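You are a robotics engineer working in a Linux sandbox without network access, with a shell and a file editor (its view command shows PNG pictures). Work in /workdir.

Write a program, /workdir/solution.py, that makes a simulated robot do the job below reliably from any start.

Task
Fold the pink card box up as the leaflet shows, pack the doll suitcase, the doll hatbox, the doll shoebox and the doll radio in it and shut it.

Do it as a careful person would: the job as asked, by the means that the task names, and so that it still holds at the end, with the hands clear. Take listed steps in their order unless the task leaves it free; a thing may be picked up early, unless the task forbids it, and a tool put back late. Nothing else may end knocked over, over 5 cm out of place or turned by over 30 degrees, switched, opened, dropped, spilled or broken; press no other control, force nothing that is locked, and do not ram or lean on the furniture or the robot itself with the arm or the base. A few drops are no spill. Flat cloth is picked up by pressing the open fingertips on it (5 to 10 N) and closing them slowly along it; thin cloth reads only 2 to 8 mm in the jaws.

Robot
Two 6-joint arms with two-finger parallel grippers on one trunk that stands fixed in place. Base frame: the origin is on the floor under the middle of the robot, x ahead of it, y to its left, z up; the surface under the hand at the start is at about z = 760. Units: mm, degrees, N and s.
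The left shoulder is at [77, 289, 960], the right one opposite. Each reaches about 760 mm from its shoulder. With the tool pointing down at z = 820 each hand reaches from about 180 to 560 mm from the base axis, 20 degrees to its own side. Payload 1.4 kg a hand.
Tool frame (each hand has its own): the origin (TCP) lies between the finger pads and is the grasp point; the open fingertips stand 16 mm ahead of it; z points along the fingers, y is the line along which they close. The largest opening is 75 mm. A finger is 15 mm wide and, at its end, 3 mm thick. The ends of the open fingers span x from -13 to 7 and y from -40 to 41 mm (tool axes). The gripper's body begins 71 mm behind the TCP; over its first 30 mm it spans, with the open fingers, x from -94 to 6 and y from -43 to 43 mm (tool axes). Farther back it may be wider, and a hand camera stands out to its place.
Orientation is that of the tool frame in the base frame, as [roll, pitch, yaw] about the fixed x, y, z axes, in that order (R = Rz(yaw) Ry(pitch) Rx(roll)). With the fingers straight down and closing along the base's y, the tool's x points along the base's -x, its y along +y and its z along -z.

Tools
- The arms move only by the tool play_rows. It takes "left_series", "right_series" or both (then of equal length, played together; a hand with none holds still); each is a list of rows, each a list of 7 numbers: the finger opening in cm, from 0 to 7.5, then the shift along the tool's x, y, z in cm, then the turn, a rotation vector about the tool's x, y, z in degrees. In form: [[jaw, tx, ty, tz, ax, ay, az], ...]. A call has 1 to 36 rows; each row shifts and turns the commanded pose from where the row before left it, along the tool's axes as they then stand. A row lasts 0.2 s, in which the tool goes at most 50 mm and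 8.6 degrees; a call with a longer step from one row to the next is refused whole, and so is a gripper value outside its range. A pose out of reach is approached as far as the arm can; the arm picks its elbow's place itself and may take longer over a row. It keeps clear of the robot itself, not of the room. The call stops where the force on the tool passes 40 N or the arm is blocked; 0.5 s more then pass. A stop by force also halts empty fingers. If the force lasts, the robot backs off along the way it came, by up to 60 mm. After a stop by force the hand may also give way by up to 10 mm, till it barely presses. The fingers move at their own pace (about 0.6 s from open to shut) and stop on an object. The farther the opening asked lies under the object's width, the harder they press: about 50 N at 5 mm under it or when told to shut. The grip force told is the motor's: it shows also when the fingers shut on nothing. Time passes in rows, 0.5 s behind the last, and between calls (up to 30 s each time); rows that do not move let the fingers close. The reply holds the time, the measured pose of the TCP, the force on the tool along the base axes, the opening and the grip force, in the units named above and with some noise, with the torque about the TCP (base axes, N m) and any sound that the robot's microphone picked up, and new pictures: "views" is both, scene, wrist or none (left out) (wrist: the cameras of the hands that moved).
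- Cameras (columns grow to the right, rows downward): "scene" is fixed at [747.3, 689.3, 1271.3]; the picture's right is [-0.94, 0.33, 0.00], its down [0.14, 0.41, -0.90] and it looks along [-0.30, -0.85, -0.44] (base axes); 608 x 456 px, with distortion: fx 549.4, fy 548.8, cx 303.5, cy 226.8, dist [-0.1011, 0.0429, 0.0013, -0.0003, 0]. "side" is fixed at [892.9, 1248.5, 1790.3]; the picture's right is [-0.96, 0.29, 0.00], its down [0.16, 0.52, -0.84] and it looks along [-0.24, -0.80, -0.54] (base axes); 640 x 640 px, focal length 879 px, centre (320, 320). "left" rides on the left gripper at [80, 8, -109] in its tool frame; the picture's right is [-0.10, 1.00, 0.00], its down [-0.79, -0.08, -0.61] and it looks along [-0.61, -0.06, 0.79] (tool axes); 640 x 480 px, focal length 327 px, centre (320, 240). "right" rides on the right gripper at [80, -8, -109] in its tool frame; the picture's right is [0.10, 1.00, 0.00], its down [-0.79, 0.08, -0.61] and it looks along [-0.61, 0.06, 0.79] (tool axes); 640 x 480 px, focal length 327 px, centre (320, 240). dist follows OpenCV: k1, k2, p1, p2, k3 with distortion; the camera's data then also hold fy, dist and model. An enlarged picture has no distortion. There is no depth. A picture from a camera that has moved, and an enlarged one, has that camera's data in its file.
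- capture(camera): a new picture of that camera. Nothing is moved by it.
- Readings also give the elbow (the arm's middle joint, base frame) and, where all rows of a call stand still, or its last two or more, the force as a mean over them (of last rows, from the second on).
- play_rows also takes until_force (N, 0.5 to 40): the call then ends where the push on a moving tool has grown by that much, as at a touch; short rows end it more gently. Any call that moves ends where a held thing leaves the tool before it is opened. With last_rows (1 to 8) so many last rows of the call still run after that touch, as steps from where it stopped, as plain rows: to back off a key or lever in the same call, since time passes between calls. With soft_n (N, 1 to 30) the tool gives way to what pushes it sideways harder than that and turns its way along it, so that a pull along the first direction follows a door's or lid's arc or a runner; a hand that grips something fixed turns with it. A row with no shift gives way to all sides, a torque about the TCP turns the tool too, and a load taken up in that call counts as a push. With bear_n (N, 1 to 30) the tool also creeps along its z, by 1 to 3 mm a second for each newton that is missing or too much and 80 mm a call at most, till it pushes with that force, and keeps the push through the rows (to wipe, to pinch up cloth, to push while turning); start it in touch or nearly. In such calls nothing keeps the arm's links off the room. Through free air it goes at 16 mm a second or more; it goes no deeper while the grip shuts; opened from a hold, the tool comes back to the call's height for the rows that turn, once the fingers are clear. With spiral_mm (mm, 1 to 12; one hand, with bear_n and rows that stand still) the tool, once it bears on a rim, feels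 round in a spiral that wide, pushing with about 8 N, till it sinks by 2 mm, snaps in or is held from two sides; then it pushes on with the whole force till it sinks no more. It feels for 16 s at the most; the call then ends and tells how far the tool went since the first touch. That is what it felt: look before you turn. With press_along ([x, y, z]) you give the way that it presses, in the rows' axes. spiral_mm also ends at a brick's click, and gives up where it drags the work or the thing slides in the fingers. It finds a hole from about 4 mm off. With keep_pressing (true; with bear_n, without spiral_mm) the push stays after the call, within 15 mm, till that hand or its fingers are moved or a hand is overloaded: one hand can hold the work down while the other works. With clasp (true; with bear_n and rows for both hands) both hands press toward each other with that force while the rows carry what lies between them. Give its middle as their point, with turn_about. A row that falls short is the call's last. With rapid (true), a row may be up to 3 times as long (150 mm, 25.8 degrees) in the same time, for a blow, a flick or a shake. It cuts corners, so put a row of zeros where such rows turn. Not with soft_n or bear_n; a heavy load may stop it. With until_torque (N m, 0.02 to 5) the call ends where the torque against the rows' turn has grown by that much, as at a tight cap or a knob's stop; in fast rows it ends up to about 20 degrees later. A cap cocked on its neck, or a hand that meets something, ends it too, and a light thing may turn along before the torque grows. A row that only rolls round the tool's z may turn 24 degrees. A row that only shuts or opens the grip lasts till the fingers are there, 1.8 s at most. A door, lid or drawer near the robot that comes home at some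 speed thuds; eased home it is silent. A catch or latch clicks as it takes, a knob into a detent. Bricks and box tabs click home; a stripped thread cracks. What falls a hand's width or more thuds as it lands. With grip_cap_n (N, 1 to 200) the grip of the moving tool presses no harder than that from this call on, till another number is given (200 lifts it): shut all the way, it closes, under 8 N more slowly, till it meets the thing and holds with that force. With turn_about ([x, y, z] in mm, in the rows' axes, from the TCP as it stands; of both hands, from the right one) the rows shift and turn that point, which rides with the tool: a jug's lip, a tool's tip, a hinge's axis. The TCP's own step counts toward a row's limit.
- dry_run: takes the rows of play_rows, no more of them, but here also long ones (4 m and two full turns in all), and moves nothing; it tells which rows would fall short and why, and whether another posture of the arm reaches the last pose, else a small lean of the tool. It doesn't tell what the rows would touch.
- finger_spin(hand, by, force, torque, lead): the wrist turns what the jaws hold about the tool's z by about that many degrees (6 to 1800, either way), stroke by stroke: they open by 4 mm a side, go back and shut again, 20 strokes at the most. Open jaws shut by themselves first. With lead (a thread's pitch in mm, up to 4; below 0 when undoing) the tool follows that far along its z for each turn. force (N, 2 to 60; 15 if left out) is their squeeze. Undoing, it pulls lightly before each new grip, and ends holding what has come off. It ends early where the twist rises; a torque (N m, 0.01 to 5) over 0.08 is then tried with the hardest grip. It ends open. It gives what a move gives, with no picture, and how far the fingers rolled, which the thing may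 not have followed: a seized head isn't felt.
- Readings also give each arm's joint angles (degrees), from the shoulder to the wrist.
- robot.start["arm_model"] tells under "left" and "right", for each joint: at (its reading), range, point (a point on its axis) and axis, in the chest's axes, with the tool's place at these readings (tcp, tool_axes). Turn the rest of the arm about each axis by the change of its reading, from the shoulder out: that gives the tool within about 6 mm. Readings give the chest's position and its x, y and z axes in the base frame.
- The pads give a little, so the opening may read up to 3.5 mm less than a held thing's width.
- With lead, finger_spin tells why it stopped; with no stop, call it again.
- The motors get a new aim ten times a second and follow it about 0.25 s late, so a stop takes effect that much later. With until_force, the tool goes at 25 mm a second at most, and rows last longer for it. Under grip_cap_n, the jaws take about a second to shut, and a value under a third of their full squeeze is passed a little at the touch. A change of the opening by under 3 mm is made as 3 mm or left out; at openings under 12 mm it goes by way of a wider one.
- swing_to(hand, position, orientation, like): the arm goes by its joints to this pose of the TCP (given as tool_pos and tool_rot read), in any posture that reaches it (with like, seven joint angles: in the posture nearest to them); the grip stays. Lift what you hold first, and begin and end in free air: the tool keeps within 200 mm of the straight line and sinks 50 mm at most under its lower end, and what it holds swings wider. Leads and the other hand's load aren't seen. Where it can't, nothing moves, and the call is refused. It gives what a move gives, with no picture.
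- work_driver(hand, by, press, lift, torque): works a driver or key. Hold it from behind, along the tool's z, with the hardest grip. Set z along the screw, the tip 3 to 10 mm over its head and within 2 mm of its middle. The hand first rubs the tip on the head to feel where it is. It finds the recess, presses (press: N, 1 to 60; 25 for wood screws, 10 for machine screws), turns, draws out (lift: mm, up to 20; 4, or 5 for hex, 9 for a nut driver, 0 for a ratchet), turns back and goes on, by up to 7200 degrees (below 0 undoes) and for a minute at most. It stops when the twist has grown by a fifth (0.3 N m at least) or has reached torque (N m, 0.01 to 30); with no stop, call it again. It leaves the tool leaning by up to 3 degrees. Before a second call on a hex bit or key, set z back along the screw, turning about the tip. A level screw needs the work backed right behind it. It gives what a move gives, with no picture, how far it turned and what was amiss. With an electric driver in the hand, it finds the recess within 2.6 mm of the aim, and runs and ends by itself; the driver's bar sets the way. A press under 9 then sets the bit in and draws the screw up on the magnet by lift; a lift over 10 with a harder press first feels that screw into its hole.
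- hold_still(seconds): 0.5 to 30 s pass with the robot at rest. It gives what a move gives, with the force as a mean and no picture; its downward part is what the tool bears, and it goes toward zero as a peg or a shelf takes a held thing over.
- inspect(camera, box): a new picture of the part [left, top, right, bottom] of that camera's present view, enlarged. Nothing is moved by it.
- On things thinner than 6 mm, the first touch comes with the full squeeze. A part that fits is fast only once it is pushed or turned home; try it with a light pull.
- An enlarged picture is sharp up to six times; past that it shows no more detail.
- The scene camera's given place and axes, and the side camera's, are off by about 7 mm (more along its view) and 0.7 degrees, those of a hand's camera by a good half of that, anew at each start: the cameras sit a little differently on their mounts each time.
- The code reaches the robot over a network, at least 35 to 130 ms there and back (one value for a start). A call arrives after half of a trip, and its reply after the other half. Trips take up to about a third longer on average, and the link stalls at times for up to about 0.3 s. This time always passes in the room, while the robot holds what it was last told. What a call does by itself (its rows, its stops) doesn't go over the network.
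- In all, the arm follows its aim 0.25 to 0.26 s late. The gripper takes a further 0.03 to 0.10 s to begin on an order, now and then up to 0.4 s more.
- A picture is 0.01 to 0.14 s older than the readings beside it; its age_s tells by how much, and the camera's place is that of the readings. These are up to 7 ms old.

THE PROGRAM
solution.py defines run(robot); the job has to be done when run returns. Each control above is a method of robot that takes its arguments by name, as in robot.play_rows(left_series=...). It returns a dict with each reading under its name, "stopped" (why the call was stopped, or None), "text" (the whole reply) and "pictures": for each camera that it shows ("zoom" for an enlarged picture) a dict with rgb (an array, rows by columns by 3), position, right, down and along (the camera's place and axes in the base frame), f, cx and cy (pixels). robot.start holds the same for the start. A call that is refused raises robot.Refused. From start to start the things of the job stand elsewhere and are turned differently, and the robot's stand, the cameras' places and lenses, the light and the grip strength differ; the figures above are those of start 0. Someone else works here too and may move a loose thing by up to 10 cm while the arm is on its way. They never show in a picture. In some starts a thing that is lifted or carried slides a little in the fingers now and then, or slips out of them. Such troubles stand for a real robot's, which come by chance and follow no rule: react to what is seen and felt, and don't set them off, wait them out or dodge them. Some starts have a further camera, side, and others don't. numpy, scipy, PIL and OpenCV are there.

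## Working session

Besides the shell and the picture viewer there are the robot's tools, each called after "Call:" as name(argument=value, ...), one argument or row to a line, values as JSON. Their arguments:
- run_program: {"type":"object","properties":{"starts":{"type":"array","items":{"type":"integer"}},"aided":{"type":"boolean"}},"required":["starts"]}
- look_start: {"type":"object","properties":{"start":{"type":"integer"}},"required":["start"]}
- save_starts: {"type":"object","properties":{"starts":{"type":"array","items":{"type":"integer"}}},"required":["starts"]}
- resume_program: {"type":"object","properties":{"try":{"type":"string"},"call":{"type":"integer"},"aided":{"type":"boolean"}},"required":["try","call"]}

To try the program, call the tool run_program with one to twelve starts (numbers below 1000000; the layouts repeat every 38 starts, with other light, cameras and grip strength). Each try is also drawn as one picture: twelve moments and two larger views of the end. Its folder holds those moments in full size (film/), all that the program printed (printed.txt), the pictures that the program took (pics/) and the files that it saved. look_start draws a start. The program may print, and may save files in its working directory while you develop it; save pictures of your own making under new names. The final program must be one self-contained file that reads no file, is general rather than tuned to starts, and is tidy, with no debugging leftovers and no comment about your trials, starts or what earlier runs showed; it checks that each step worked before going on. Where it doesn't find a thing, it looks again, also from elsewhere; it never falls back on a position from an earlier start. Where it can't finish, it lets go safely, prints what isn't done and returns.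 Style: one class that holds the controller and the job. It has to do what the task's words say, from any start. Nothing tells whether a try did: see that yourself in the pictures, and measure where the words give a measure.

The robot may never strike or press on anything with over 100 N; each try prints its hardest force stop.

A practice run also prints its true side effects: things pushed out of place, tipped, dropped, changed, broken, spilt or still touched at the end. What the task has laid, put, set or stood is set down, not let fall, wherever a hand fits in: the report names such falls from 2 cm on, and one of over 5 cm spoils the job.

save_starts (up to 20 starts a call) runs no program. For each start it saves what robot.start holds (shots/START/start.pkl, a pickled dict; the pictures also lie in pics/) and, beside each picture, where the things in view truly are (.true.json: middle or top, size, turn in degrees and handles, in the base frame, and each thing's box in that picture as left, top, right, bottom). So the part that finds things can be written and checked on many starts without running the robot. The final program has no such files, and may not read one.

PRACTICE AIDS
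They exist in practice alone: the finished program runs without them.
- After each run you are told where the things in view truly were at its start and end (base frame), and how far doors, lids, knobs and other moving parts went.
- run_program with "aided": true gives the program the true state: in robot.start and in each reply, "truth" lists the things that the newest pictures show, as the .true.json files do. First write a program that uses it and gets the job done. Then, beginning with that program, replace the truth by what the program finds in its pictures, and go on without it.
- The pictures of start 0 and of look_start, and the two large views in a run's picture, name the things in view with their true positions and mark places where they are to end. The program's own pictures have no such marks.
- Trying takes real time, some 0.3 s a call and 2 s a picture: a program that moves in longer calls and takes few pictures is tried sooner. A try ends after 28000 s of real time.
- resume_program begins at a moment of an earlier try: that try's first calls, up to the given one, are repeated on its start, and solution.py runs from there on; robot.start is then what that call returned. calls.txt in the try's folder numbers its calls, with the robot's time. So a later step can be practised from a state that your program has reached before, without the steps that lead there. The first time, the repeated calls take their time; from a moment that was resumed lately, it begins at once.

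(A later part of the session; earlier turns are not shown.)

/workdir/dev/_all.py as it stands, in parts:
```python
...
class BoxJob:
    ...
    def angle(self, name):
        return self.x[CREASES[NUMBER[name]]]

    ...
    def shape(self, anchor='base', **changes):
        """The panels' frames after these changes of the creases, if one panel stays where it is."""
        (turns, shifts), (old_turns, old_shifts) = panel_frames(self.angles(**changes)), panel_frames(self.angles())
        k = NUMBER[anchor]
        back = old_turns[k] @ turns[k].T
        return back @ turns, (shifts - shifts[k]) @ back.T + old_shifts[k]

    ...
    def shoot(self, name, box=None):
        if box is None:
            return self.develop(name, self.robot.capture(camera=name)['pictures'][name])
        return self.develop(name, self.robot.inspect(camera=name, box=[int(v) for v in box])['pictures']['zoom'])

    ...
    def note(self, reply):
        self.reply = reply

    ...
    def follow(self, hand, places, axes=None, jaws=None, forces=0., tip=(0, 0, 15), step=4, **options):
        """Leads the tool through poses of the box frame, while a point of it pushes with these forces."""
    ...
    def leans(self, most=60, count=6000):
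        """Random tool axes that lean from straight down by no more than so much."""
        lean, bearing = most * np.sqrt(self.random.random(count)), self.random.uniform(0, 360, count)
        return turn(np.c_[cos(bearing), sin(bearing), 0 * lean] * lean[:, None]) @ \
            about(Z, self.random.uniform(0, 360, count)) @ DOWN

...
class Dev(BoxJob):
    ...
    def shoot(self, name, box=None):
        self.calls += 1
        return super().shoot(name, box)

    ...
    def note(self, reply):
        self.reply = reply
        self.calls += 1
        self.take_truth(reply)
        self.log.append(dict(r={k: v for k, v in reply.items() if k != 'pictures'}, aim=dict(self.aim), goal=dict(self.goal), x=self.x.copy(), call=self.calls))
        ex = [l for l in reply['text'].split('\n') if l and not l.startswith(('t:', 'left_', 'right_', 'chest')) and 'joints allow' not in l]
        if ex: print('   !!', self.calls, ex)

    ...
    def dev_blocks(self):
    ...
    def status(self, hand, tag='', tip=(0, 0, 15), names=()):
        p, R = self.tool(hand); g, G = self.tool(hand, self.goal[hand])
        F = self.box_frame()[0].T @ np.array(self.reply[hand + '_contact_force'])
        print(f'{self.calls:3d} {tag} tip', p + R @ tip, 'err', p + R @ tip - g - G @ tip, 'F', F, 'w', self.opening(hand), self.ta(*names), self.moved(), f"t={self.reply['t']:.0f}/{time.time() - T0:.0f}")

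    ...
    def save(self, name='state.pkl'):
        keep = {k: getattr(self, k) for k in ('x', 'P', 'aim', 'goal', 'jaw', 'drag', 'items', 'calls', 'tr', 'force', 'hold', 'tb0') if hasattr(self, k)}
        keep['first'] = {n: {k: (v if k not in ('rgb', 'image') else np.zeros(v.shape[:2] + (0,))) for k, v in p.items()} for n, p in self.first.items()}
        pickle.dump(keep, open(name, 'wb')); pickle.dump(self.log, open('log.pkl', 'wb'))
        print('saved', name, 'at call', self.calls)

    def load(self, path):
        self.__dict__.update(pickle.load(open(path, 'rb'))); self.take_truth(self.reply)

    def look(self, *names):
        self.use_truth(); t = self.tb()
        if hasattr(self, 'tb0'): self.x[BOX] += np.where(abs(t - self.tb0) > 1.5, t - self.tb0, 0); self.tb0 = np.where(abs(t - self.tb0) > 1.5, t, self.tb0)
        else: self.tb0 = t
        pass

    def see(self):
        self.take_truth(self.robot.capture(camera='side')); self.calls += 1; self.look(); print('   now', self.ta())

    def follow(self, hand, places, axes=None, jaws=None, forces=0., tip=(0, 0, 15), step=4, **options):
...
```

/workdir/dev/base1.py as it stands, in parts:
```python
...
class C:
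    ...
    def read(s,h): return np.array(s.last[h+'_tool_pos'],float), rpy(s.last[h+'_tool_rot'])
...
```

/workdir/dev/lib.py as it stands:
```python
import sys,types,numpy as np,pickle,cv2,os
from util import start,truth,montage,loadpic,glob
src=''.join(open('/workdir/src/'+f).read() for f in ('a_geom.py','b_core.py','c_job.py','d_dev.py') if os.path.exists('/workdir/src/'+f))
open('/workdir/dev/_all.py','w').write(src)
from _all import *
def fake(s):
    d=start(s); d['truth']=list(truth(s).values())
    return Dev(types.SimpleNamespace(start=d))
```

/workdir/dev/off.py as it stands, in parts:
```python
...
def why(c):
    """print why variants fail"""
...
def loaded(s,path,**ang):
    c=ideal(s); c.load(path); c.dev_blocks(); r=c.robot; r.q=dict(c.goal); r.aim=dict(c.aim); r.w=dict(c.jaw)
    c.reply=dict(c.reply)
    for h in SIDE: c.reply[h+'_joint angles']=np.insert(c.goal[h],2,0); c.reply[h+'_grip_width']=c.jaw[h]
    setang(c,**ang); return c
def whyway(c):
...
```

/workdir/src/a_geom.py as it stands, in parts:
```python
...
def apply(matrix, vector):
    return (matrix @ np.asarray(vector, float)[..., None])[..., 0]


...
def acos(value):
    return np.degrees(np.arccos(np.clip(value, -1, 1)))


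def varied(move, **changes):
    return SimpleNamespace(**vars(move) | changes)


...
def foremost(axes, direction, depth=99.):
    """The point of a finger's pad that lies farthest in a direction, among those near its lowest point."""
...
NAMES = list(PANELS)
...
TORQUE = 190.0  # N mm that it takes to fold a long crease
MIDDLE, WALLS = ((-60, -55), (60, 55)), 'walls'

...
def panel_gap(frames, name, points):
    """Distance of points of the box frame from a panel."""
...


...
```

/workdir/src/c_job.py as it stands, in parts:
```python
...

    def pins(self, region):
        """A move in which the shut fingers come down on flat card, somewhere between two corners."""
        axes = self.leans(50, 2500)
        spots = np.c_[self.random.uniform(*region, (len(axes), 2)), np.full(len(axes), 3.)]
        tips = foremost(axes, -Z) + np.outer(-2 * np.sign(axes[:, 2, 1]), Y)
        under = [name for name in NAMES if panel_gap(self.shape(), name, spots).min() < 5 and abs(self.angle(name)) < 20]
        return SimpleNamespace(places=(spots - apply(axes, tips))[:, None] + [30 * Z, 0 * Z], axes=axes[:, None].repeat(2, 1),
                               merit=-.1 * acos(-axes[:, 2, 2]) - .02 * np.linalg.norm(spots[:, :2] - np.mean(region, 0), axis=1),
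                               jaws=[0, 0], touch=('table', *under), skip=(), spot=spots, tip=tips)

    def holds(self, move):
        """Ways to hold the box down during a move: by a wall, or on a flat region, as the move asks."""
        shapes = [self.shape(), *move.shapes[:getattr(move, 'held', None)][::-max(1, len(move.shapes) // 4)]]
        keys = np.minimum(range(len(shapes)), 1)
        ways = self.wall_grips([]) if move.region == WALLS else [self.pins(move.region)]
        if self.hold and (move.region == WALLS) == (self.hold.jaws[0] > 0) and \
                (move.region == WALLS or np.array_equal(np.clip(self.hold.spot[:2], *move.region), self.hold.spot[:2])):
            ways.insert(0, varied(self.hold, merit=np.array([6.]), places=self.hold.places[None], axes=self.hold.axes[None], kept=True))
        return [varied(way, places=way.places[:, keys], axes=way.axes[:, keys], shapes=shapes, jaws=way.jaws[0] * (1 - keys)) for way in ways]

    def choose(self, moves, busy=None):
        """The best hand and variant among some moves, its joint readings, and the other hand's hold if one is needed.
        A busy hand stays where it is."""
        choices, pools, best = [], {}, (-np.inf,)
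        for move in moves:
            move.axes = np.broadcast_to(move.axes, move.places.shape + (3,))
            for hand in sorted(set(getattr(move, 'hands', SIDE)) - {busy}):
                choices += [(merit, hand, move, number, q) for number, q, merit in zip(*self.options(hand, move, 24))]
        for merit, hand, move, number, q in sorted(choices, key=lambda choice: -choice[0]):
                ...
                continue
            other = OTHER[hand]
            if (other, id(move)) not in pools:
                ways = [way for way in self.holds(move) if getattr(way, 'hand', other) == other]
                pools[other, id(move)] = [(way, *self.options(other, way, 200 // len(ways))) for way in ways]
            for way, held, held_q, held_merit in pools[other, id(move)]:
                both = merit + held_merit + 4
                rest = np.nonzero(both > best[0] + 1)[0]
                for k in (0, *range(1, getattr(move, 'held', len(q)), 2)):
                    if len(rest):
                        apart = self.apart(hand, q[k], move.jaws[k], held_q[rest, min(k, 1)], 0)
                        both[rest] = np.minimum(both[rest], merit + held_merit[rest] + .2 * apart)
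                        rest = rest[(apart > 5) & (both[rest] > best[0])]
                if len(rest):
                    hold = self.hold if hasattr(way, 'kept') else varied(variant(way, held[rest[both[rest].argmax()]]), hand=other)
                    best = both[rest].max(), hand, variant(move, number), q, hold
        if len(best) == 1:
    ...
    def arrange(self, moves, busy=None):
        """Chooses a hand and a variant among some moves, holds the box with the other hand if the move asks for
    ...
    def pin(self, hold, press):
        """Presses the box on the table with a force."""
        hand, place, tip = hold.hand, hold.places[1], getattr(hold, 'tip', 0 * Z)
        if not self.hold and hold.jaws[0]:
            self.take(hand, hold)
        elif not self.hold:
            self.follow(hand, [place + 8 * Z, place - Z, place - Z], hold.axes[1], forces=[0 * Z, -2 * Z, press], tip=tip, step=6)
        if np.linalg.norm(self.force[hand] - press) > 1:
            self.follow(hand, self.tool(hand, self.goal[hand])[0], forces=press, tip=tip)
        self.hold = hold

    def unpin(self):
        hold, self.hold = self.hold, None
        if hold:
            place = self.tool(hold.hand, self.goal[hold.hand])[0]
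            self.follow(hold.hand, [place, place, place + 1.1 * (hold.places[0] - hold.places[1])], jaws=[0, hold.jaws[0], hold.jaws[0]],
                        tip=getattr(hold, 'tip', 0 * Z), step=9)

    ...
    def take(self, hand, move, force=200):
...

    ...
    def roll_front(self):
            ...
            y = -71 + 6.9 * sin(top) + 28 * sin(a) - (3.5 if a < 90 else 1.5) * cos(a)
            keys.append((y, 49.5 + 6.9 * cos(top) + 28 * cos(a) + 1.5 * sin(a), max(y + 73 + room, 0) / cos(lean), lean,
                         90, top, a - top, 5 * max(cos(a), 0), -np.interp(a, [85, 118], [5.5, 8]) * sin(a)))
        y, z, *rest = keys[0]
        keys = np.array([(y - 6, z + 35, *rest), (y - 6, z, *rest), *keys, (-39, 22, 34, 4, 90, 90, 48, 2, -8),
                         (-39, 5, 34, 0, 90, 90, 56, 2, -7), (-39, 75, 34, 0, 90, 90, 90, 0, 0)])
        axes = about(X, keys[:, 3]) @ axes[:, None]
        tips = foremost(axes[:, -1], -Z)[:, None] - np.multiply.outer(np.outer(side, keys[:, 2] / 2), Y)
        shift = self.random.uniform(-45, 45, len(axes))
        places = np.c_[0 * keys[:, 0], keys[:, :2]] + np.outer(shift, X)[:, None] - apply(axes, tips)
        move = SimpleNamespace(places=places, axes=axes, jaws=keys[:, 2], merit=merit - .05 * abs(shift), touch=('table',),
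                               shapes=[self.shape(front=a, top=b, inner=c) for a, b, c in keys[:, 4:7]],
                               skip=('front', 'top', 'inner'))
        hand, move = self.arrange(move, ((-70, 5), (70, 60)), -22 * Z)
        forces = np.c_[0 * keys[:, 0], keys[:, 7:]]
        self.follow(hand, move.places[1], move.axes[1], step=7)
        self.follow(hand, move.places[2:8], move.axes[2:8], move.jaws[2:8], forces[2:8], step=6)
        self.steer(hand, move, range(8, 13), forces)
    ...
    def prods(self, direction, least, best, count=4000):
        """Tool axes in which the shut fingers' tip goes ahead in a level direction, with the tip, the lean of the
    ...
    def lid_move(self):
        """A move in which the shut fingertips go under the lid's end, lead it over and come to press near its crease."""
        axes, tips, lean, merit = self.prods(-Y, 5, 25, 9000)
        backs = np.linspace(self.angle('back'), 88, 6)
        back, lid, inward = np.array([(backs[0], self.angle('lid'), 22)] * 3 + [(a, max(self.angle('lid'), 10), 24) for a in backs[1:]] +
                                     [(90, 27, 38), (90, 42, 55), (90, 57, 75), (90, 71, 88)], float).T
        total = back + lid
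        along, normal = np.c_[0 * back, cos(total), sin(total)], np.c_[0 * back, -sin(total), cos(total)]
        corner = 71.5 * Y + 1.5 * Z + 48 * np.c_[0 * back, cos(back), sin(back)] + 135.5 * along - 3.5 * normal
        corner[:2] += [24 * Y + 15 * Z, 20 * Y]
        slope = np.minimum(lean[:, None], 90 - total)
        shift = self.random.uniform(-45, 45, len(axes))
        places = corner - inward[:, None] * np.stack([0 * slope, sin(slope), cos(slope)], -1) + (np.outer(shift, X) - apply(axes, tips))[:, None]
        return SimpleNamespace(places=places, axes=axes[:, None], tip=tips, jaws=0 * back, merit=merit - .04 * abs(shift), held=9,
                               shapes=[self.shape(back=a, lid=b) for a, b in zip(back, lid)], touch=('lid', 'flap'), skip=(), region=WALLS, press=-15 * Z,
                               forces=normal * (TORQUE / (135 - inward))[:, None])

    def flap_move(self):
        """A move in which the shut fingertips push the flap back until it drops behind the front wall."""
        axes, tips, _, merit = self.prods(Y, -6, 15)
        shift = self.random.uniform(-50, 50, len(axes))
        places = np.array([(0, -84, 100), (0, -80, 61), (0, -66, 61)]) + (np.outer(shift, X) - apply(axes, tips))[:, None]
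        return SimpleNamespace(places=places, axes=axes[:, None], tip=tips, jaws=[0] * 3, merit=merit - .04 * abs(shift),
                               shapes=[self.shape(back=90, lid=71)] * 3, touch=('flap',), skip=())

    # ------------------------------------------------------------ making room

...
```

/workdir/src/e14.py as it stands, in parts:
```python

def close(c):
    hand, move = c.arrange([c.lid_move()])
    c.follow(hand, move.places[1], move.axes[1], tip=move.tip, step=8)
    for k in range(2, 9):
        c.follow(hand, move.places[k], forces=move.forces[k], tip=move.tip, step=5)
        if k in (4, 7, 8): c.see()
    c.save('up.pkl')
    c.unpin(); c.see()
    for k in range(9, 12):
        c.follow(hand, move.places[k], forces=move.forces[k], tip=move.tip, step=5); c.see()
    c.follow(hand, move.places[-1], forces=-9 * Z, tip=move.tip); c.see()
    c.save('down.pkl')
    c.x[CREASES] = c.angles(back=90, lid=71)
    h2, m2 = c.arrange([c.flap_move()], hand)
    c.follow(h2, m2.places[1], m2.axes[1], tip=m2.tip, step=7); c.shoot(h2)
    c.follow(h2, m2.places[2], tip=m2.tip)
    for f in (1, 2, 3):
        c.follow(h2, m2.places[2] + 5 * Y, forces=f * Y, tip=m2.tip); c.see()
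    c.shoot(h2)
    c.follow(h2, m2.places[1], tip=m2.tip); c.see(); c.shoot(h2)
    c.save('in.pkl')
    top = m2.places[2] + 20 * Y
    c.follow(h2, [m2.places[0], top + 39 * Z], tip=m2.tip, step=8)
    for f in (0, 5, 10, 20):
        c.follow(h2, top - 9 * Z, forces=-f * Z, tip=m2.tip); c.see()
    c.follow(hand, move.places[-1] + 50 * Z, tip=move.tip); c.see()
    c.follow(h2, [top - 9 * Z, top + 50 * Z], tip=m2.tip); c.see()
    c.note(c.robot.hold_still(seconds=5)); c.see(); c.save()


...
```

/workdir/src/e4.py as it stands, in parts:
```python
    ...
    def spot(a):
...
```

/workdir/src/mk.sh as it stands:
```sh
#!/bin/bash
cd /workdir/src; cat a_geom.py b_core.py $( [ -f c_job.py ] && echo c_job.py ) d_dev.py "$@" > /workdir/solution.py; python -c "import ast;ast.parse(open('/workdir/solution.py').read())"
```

```bash
cd /workdir; head -42 runs/052_start25/printed.txt | cut -c1-220; cd dev; python mont.py 052_start25 '*side.png' 5 0.6; cat mont.py
```

```text
[ 530.4 -215.5   49. ] [ 531. -218.   49.]
   slide from [ 530.4 -215.5   49. ] to [346.1 -58.8 209. ] in 16
   arranged right q [ 1.4 40.  93.9 39.1 99.2 41. ] lean 14 at [-95.6   0.1  33. ] hold None 15s
229 r take tip [-98.8  -2.7  18.4] err [-2.8  0.8 -0. ] F [-0.5  0.9  0.9] w 36.0 front=89 top=89 inner=90 flap=94? sideR=90? sideL=92 earR=90? earL=90? rearR=93 rearL=94 wingR=95? wingL=93 box [ 531. -218.   49.] t=665/
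232 r slide tip [ 87.8 211.7  17.5] err [-1.  -0.7 -0.9] F [ 4.4  0.1 -0.9] w 2.2  box [ 341.  -55. -152.] t=677/54
234 r let_go tip [-92.2   9.1  59.2] err [ 2.6  1.7 -2.9] F [ 0.3 -0.4 -1.4] w 36.2   t=680/59
   slid: est [346.1 -58.8 209. ] true [ 341.  -55. -152.]
saved placed.pkl at call 235
   arranged right q [ 20.2  49.9  78.6  50.3  88.4 -98.2] lean 3 at [-90.6 186.3  26.5] hold (array([10.8, -6.4, 18.7]), 28) 24s
240 r take tip [-90.  186.6  12.8] err [1.4 0.2 1.3] F [-0.4 -0.1  0.8] w 36.2   t=703/88
242 r break_back tip [-92.2 113.7 103.4] err [-0.7  5.2  1.3] F [ 0.6  4.4 -1.7] w 2.9 back=62  t=711/112
243 r break_back tip [-93.4 163.3  66.8] err [-1.9 -1.6  5.1] F [-4.7  0.3  2.6] w 2.7 back=26 lid=9  t=714/121
245 r let_go tip [-85.4 152.4 100.5] err [ 3.4  0.1 -4.3] F [-0.5  0.3 -1.7] w 35.6 back=20 lid=-1  t=717/128
   now 
saved ajar.pkl at call 246
252 l take tip [-64.6 -72.3  20.4] err [-1.2 -0.6 -1.2] F [0.5 0.7 1.2] w 36.0   t=741/157
   arranged right q [-10.9  50.6  76.3  61.7  71.2  50.7] lean 18 at [  1.6 269.5  52.4] hold (array([-59.1, -71.9,  36. ]), 17) 36s
255 r close tip [  2.8 258.7  40.1] err [2.7 0.  0.5] F [ 2.1 -0.8  0.5] w 0.0 inner=91 box [ 339.  -53. -152.] t=745/168
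256 r close tip [  3.2 234.6  42.5] err [ 3.1 -4.   2.9] F [-2.3  2.8 -2.3] w 0.0   t=747/173
257 r close tip [  3.1 201.4  99.1] err [ 3.  -2.8  2.3] F [0.2 2.1 0.2] w 0.0 back=38 lid=3  t=750/184
258 r close tip [  4.7 169.3 126.6] err [ 4.6 -3.3  0.4] F [-1.9  2.2 -0.3] w 0.0 back=49 lid=6  t=752/192
   now 
260 r close tip [  4.1 132.4 149.1] err [ 4.  -2.7  1.6] F [-2.2  2.2  0.5] w 0.0 back=61 lid=9  t=755/201
261 r close tip [  3.1  96.5 157.9] err [ 3.  -2.1 -0.5] F [-3.6  3.  -0.5] w 0.0 back=74  t=758/208
262 r close tip [  2.8  58.1 160.4] err [ 2.7 -3.   0. ] F [-3.   2.3 -0.5] w 0.0 top=90 back=88  t=760/216
   now 
264 r close tip [  2.5  31.4 136.8] err [ 2.5  1.  -1.1] F [-0.4  2.4  0.8] w 0.0 front=90 back=91 lid=24  t=762/223
   now 
saved up.pkl at call 265
   now front=89 top=89 lid=14
268 r close tip [  7.7  34.6 104.7] err [ 4.4 14.4 -7. ] F [-0.3  4.9  0.8] w 0.0 front=90 lid=30 flap=100 box [ 286.   -4. -170.] t=769/244
   now flap=101
270 r close tip [16.4 53.2 72.5] err [ 12.5  30.4 -12.9] F [0.1 7.  4.2] w 0.0 lid=36 flap=124 rearR=94 box [ 272.   16. -180.] t=772/253
   now 
272 r close tip [16.2 70.  48.6] err [ 10.8  41.7 -19.7] F [-0.8  8.3  7.6] w 0.0 lid=18 rearR=97 rearL=97 box [270.  28. 173.] t=774/259
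   now 
274 r close tip [11.  80.3 41.8] err [  4.4  51.5 -26.4] F [-0.3 12.5  7.2] w 0.0 lid=21 box [269.  31. 170.] t=775/264
   now 
saved down.pkl at call 275
   arranged left q [ 17.2  15.2 129.9  36.3  67.7  90.2] lean 20 at [ -3.6 -91.2  73.4] hold None 14s
277 l close tip [  56.6 -109.3   51.5] err [ 58.5 -29.3  -9.5] F [ 9.6 -7.8 10.4] w 10.1 top=94 inner=86 rearR=99 box [ 266.   70. -116.] t=781/286
279 l close tip [ 54.8 -99.2  50.7] err [ 56.6 -33.2 -10.3] F [ 9.9 -9.8  7.7] w 10.3 rearR=103 box [ 267.   62. -116.] t=783/291
import sys
from util import *
run=sys.argv[1]; pat=sys.argv[2] if len(sys.argv)>2 else ''; n=int(sys.argv[3]) if len(sys.argv)>3 else 3; sc=float(sys.argv[4]) if len(sys.argv)>4 else 1
import re
d=glob.glob(f'/workdir/runs/{run}_*')[0]
fs=[f for f in sorted(glob.glob(d+'/pics/*.png'),key=lambda f:(int(f.split('/')[-1].split('_')[0]),f)) if re.search(pat,f.split('/')[-1]) and not f.split('/')[-1].startswith('000')]
ims=[]
for f in fs:
    im=cv2.resize(np.array(Image.open(f).convert('RGB')),None,fx=sc,fy=sc,interpolation=cv2.INTER_AREA); cv2.putText(im,f.split('/')[-1][:-4],(3,15),0,.5,(0,255,0),1); ims.append(im)
print(len(ims)); montage(ims,n,'/workdir/m1.png')Traceback (most recent call last):
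  File "/workdir/dev/mont.py", line 5, in <module>
    d=glob.glob(f'/workdir/runs/{run}_*')[0]
      ~~~~~~~~~~~~~~~~~~~~~~~~~~~~~~~~~~~^^^
IndexError: list index out of range
```

```bash
cd /workdir/src; python - <<'EOF'
s=open('a_geom.py').read()
s=s.replace("MIDDLE, WALLS = ((-60, -55), (60, 55)), 'walls'","MIDDLE, RIM = ((-60, -55), (60, 55)), ((-30, -68), (30, -67))")
open('a_geom.py','w').write(s)
s=open('c_job.py').read()
a=s.index("    def pins(self, region):"); b=s.index("    def choose(self")
s=s[:a]+'''    def pins(self, region):
        """A move in which the shut fingers come down between two corners, on flat card or on the front wall's top."""
        axes, merit = self.prods(Y, -8, 25, 9000)[::3] if region == RIM else (self.leans(50, 2500), 0)
        spots = np.c_[self.random.uniform(*region, (len(axes), 2)), np.full(len(axes), 51. if region == RIM else 3.)]
        tips = foremost(axes, -Z) + np.outer(-2 * np.sign(axes[:, 2, 1]), Y)
        under = [name for name in NAMES if panel_gap(self.shape(), name, spots).min() < 5 and (region == RIM or abs(self.angle(name)) < 20)]
        merit = merit - .1 * acos(-axes[:, 2, 2]) * (region != RIM) - .02 * np.linalg.norm(spots[:, :2] - np.mean(region, 0), axis=1)
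        return SimpleNamespace(places=(spots - apply(axes, tips))[:, None] + [30 * Z, 0 * Z], axes=axes[:, None].repeat(2, 1),
                               merit=merit, jaws=[0, 0], touch=('table', *under), skip=(), spot=spots, tip=tips)

    def holds(self, move):
        """Ways to hold the box down during a move."""
        shapes = [self.shape(), *move.shapes[:getattr(move, 'held', None)][::-max(1, len(move.shapes) // 5)]]
        keys, ways = np.minimum(range(len(shapes)), 1), [self.pins(move.region)]
        if self.hold and np.array_equal(np.clip(self.hold.spot[:2], *move.region), self.hold.spot[:2]):
            ways.insert(0, varied(self.hold, merit=np.array([6.]), places=self.hold.places[None], axes=self.hold.axes[None], kept=True))
        return [varied(way, places=way.places[:, keys], axes=way.axes[:, keys], shapes=shapes, jaws=0 * keys) for way in ways]

'''+s[b:]
s=s.replace("for k in (0, *range(1, getattr(move, 'held', len(q)), 2)):","for k in (0, *range(len(q) - 1, 0, -2)):")
s=s.replace('''        hand, place, tip = hold.hand, hold.places[1], getattr(hold, 'tip', 0 * Z)
        if not self.hold and hold.jaws[0]:
            self.take(hand, hold)
        elif not self.hold:
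            self.follow(hand, [place + 8 * Z, place - Z, place - Z], hold.axes[1], forces=[0 * Z, -2 * Z, press], tip=tip, step=6)
''','''        hand, place, tip = hold.hand, hold.places[1], hold.tip
        if not self.hold:
            self.follow(hand, [place + 8 * Z, place - Z, place - Z, place - Z], hold.axes[1], forces=[0 * Z, -2 * Z, press * Z * .6, press], tip=tip, step=6)
''')
s=s.replace('''[place, place, place + 1.1 * (hold.places[0] - hold.places[1])], jaws=[0, hold.jaws[0], hold.jaws[0]],
                        tip=getattr(hold, 'tip', 0 * Z), step=9)''','''[place, place + 33 * Z], tip=hold.tip, step=9)''')
s=s.replace("[(90, 27, 38), (90, 42, 55), (90, 57, 75), (90, 71, 88)]","[(90, 27, 32), (90, 42, 40), (90, 55, 50), (90, 63, 55), (90, 73, 60)]")
s=s.replace("held=9,","held=11,").replace("region=WALLS, press=-15 * Z,","region=RIM, press=3 * Y - 13 * Z,")
s=s.replace("        shift = self.random.uniform(-45, 45, len(axes))\n        places = corner","        shift = self.random.uniform(-25, 25, len(axes))\n        places = corner")
a=s.index("    def flap_move"); b=s.index("    # ------------------------------------------------------------ making room")
s=s[:a]+s[b:]
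open('c_job.py','w').write(s)
open('e15.py','w').write('''

def close(c):
    hand, move = c.arrange([c.lid_move()]); hold = c.hold; h2 = hold.hand; c.status(h2, 'hold', hold.tip); c.shoot(h2)
    c.follow(hand, move.places[1], move.axes[1], tip=move.tip, step=8)
    c.follow(hand, move.places[2:7], forces=move.forces[2:7], tip=move.tip, step=7); c.see()
    for k in range(7, 13):
        c.follow(hand, move.places[k], forces=move.forces[k], tip=move.tip, step=5); c.status(h2, 'hold', hold.tip)
        if k > 8: c.see()
    c.shoot(h2)
    c.follow(hand, move.places[-1], forces=-5 * Z, tip=move.tip); c.see()
    c.save('down.pkl')
    at = hold.places[1]; c.hold = None
    c.follow(h2, [at, at + 9 * Z - 8 * Y], tip=hold.tip); c.see(); c.shoot(h2)
    c.follow(h2, at + 9 * Z + 8 * Y, forces=1.5 * Y, tip=hold.tip); c.see(); c.shoot(h2)
    c.follow(h2, at + 12 * Z - 15 * Y, tip=hold.tip); c.see(); c.shoot(h2)
    c.save('in.pkl')
    for f in (8, 12, 20, 28):
        c.follow(hand, move.places[-1] - 15 * Z, forces=-f * Z, tip=move.tip); c.see()
    c.shoot(h2)
    c.follow(hand, [move.places[-1] - 15 * Z, move.places[-1] + 40 * Z], tip=move.tip); c.see()
    c.note(c.robot.hold_still(seconds=5)); c.see(); c.shoot(h2); c.save()


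def run(robot):
    c = Dev(robot); c.load('/workdir/runs/052_start25/ajar.pkl'); c.dev_blocks(); c.look()
    close(c)
''')
EOF
cat > ../dev/t41.py <<'EOF'
from off import *
import time
c=loaded(25,'/workdir/runs/052_start25/ajar.pkl'); whyway(c)
why(c);hand, move = c.arrange([c.lid_move()])
print(np.c_[move.places+apply(move.axes,move.tip),move.forces]); print(c.hold.axes[1].round(2).tolist())
EOF
cd ../dev; python t41.py | cut -c1-250; cd ../src; ./mk.sh e15.py
```

```text
  opt left 0 reach 0 / 820 best []
     room per key [-258. -253. -233. -205. -180. -148. -112.  -76.  -40.  -18.  -11.   -9.   -3.]
  opt right 24 reach 301 / 820 best [3.2]
  opt left 200 reach 738 / 1585 best [2.7]
   arranged right q [-6.8 46.9 79.  57.7 81.6 54. ] lean 7 at [ -5.5 271.1  53.4] hold (array([  3.9, -77.2,  63.5]), 46) 1s
[[ -6.1 266.9  53.7   0.   -0.6   1.6]
 [ -6.1 262.9  38.7   0.   -0.6   1.6]
 [ -6.1 242.9  38.7   0.   -0.6   1.6]
 [ -6.1 208.8  95.9   0.   -1.2   1.2]
 [ -6.1 177.3 125.3   0.   -1.4   0.9]
 [ -6.1 139.7 146.6   0.   -1.6   0.6]
 [ -6.1  98.6 158.4   0.   -1.7   0.2]
 [ -6.1  61.1 160.4   0.   -1.7  -0.2]
 [ -6.1  27.6 143.3   0.   -1.6  -0.8]
 [ -6.1  10.2 122.8   0.   -1.5  -1.3]
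 [ -6.1   3.5 101.4   0.   -1.3  -1.8]
 [ -6.1   1.4  89.2   0.   -1.1  -2.1]
 [ -6.1   0.3  74.9   0.   -0.7  -2.4]]
[[1.0, 0.0, 0.1], [-0.07, -0.69, 0.72], [0.07, -0.72, -0.69]]
```

Call:
resume_program(
  try="052_start25",
  call=246,
  aided=true,
)

```text
start 25: the program ran to its end; ended at 785 s after 46 calls; force stops 0; side effects: gift lid is still touched; picture: runs/053_start25/film.png
truly, at the start (base frame, mm): pink card box middle [397.0, -119.0, 761.0], turned -125.0 degrees; doll suitcase middle [655.0, 205.0, 773.0], turned 163.0 degrees; pink card box inside top [399.0, -120.0, 763.0], turned -125.0 degrees; doll hatbox middle [569.0, 235.0, 773.0], turned 159.0 degrees; doll shoebox middle [624.0, 125.0, 773.0], turned 152.0 degrees; doll radio middle [539.0, 158.0, 772.0], turned 165.0 degrees; pink card box inner wall middle [275.0, -32.0, 761.0], turned to 0.0 degrees (shut 90.0, open 0.0); pink card box wall top middle [297.0, -48.0, 761.0], turned to -0.0 degrees (shut 90.0, open 0.0); pink card box front wall middle [319.0, -64.0, 761.0], turned to -0.0 degrees (shut 90.0, open 0.0); pink card box right front ear middle [248.0, -161.0, 761.0], turned to -0.0 degrees (shut 90.0, open 0.0); pink card box right side middle [328.0, -217.0, 761.0], turned to 0.0 degrees (shut 90.0, open 0.0); pink card box left front ear middle [387.0, 36.0, 761.0], turned to -0.0 degrees (shut 90.0, open 0.0); pink card box left side middle [467.0, -20.0, 761.0], turned to 0.0 degrees (shut 90.0, open 0.0); pink card box back wall middle [476.0, -174.0, 761.0], turned to -0.0 degrees (shut 90.0, open 0.0); pink card box right back ear middle [406.0, -272.0, 761.0], turned to 0.0 degrees (shut 90.0, open 0.0); small white tray middle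 [597.0, 180.0, 765.0], turned 159.0 degrees
truly, at the end (base frame, mm): pink card box middle [339.0, -61.0, 761.0], turned -152.0 degrees; doll suitcase middle [655.0, 205.0, 773.0], turned 163.0 degrees; pink card box inside top [339.0, -62.0, 763.0], turned -152.0 degrees; doll hatbox middle [569.0, 235.0, 773.0], turned 159.0 degrees; doll shoebox middle [624.0, 125.0, 773.0], turned 152.0 degrees; doll radio middle [539.0, 158.0, 772.0], turned 165.0 degrees; pink card box wall top middle [307.0, 0.0, 810.0], turned to 89.0 degrees (shut 90.0, open 0.0); pink card box lid middle [352.0, -86.0, 851.0], turned to 60.5 degrees (shut 90.0, open 0.0); pink card box lid flap middle [323.0, -31.0, 877.0], turned to 94.1 degrees (shut 90.0, open 0.0); pink card box front wall middle [305.0, 3.0, 786.0], turned to 89.4 degrees (shut 90.0, open 0.0); pink card box inner wall middle [308.0, -4.0, 786.0], turned to 90.2 degrees (shut 90.0, open 0.0); pink card box left lid wing middle [426.0, -31.0, 839.0], turned to 93.0 degrees (shut 90.0, open 0.0); pink card box right lid wing middle [265.0, -116.0, 839.0], turned to 94.4 degrees (shut 90.0, open 0.0); pink card box back wall middle [374.0, -128.0, 785.0], turned to 80.0 degrees (shut 90.0, open 0.0); pink card box left back ear middle [431.0, -89.0, 785.0], turned to 89.5 degrees (shut 90.0, open 0.0); pink card box right back ear middle [309.0, -154.0, 785.0], turned to 89.0 degrees (shut 90.0, open 0.0)
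truly, parts that move: pink card box inner wall turns from 90 (shut) to 0 (open) degrees: 0 at the start, 0 to 90.2 on the way, 90.2 at the end; pink card box wall top turns from 90 (shut) to 0 (open) degrees: -0 at the start, -0 to 89 on the way, 89 at the end; pink card box front wall turns from 90 (shut) to 0 (open) degrees: -0 at the start, -0 to 90.5 on the way, 89.4 at the end; pink card box right front ear turns from 90 (shut) to 0 (open) degrees: -0 at the start, -0 to -0 on the way, -0 at the end; pink card box right side turns from 90 (shut) to 0 (open) degrees: 0 at the start, 0 to 90.1 on the way, 90.1 at the end; pink card box left front ear turns from 90 (shut) to 0 (open) degrees: -0 at the start, -0 to -0 on the way, -0 at the end; pink card box left side turns from 90 (shut) to 0 (open) degrees: 0 at the start, 0 to 91.6 on the way, 91.6 at the end; pink card box back wall turns from 90 (shut) to 0 (open) degrees: -0 at the start, -0.9 to 90.6 on the way, 80 at the end
0.6 -0.3  0.7] w 0.0   t=743/154
255 r close tip [  0.   95.5 155.5] err [ 6.1 -3.  -2.8] F [ 0.3  1.1 -0.8] w 0.0 back=76 lid=9  t=750/172
   now 
257 r close tip [ -2.6  58.2 159. ] err [ 3.5 -2.9 -1.4] F [-0.4  1.4 -0.2] w 0.0 back=90  t=753/179
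257 hold tip [  0.  -68.1  48.3] err [-0.4 -1.  -1.7] F [ 1.4 -1.8 11.5] w 0.0   t=753/179
258 r close tip [ -3.7  28.  142.3] err [ 2.4  0.4 -1. ] F [-0.3  1.6  1.4] w 0.0 back=91 lid=26  t=755/185
258 hold tip [  0.  -68.1  48.3] err [-0.4 -1.  -1.7] F [ 0.8 -2.5 12. ] w 0.0   t=755/185
259 r close tip [ -4.2  10.8 121.6] err [ 1.9  0.6 -1.2] F [0.8 0.7 2.5] w 0.0 lid=41  t=757/189
259 hold tip [  0.  -68.1  48.3] err [-0.4 -1.  -1.7] F [ 0.2 -2.4 12.1] w 0.0   t=757/189
   now 
261 r close tip [ -4.3   0.4 102. ] err [ 1.8 -3.   0.6] F [-1.2 -0.5  2.1] w 0.0 lid=55  t=759/194
261 hold tip [  0.  -68.1  48.3] err [-0.4 -1.  -1.7] F [ 0.4 -2.4 12. ] w 0.0   t=759/194
   now 
263 r close tip [-3.6 -2.1 88.2] err [ 2.6 -3.4 -1. ] F [0.8 0.2 2.8] w 0.0 lid=63  t=760/198
263 hold tip [ -0.2 -68.1  48.2] err [-0.7 -1.  -1.8] F [ 0.8 -2.8 11.8] w 0.0   t=760/198
   now 
265 r close tip [-4.3 -2.4 75.6] err [ 1.9 -2.7  0.7] F [-0.4 -0.5  3.6] w 0.0 lid=72  t=761/202
265 hold tip [ -0.2 -68.1  48.2] err [-0.7 -1.  -1.8] F [ 0.9 -2.6 11.7] w 0.0   t=761/202
   now 
268 r close tip [-3.9 -0.5 74.7] err [ 2.2 -0.8 -0.2] F [ 2.  -0.6  4.9] w 0.0   t=762/206
   now 
saved down.pkl at call 269
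270 l close tip [  0.4 -74.6  56.9] err [-0.   0.5 -3.1] F [-0.2  1.5 -0.8] w 0.0 front=89  t=765/212
   now 
273 l close tip [ -1.2 -58.9  56.5] err [-1.7  0.3 -3.5] F [ 0.6 -2.3  0.4] w 0.0 back=89 lid=75 flap=98 box [ 342.  -58. -152.] t=766/217
   now flap=98
276 l close tip [ -1.2 -83.3  59.9] err [-1.6 -1.2 -3.1] F [-0.5  0.7 -1.2] w 0.0 back=88 lid=76 flap=94  t=769/224
   now 
saved in.pkl at call 278
279 r close tip [ 1.   5.6 48.3] err [  7.1   5.3 -11.6] F [-1.2 -1.2  6.4] w 0.0 lid=95 rearL=92 box [ 341.  -64. -152.] t=770/229
   now 
281 r close tip [-2.   1.  48.9] err [  4.1   0.7 -11.1] F [-3.3 -3.3  7.4] w 0.0 rearL=90  t=771/232
   now 
283 r close tip [-0.6  2.  47.5] err [  5.5   1.6 -12.4] F [ 0.1 -3.4 13.5] w 0.0   t=773/237
   now 
285 r close tip [ 0.5  2.6 45.9] err [  6.6   2.3 -14. ] F [ 0.3 -3.  21.9] w 0.0   t=774/240
   now 
288 r close tip [ -3.5   2.2 114.3] err [ 2.6  1.9 -0.6] F [ 2.1 -1.2 -1.4] w 0.0 back=80 lid=60 rearR=89 box [ 339.  -61. -152.] t=779/254
   now 
   now 
saved state.pkl at call 292
```

```bash
cd /workdir/dev; python mont.py 053 'left|side' 5 0.6; ls ../runs/053*/pics | grep png | tr '\n' ' '
```

```text
23
304_side.png 312_left.png 315_side.png 319_side.png 321_side.png 323_side.png 325_side.png 326_left.png 328_side.png 330_side.png 331_left.png 334_side.png 335_left.png 337_side.png 338_left.png 340_side.png 342_side.png 344_side.png 346_side.png 347_left.png 349_side.png 351_side.png 352_left.png 
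```

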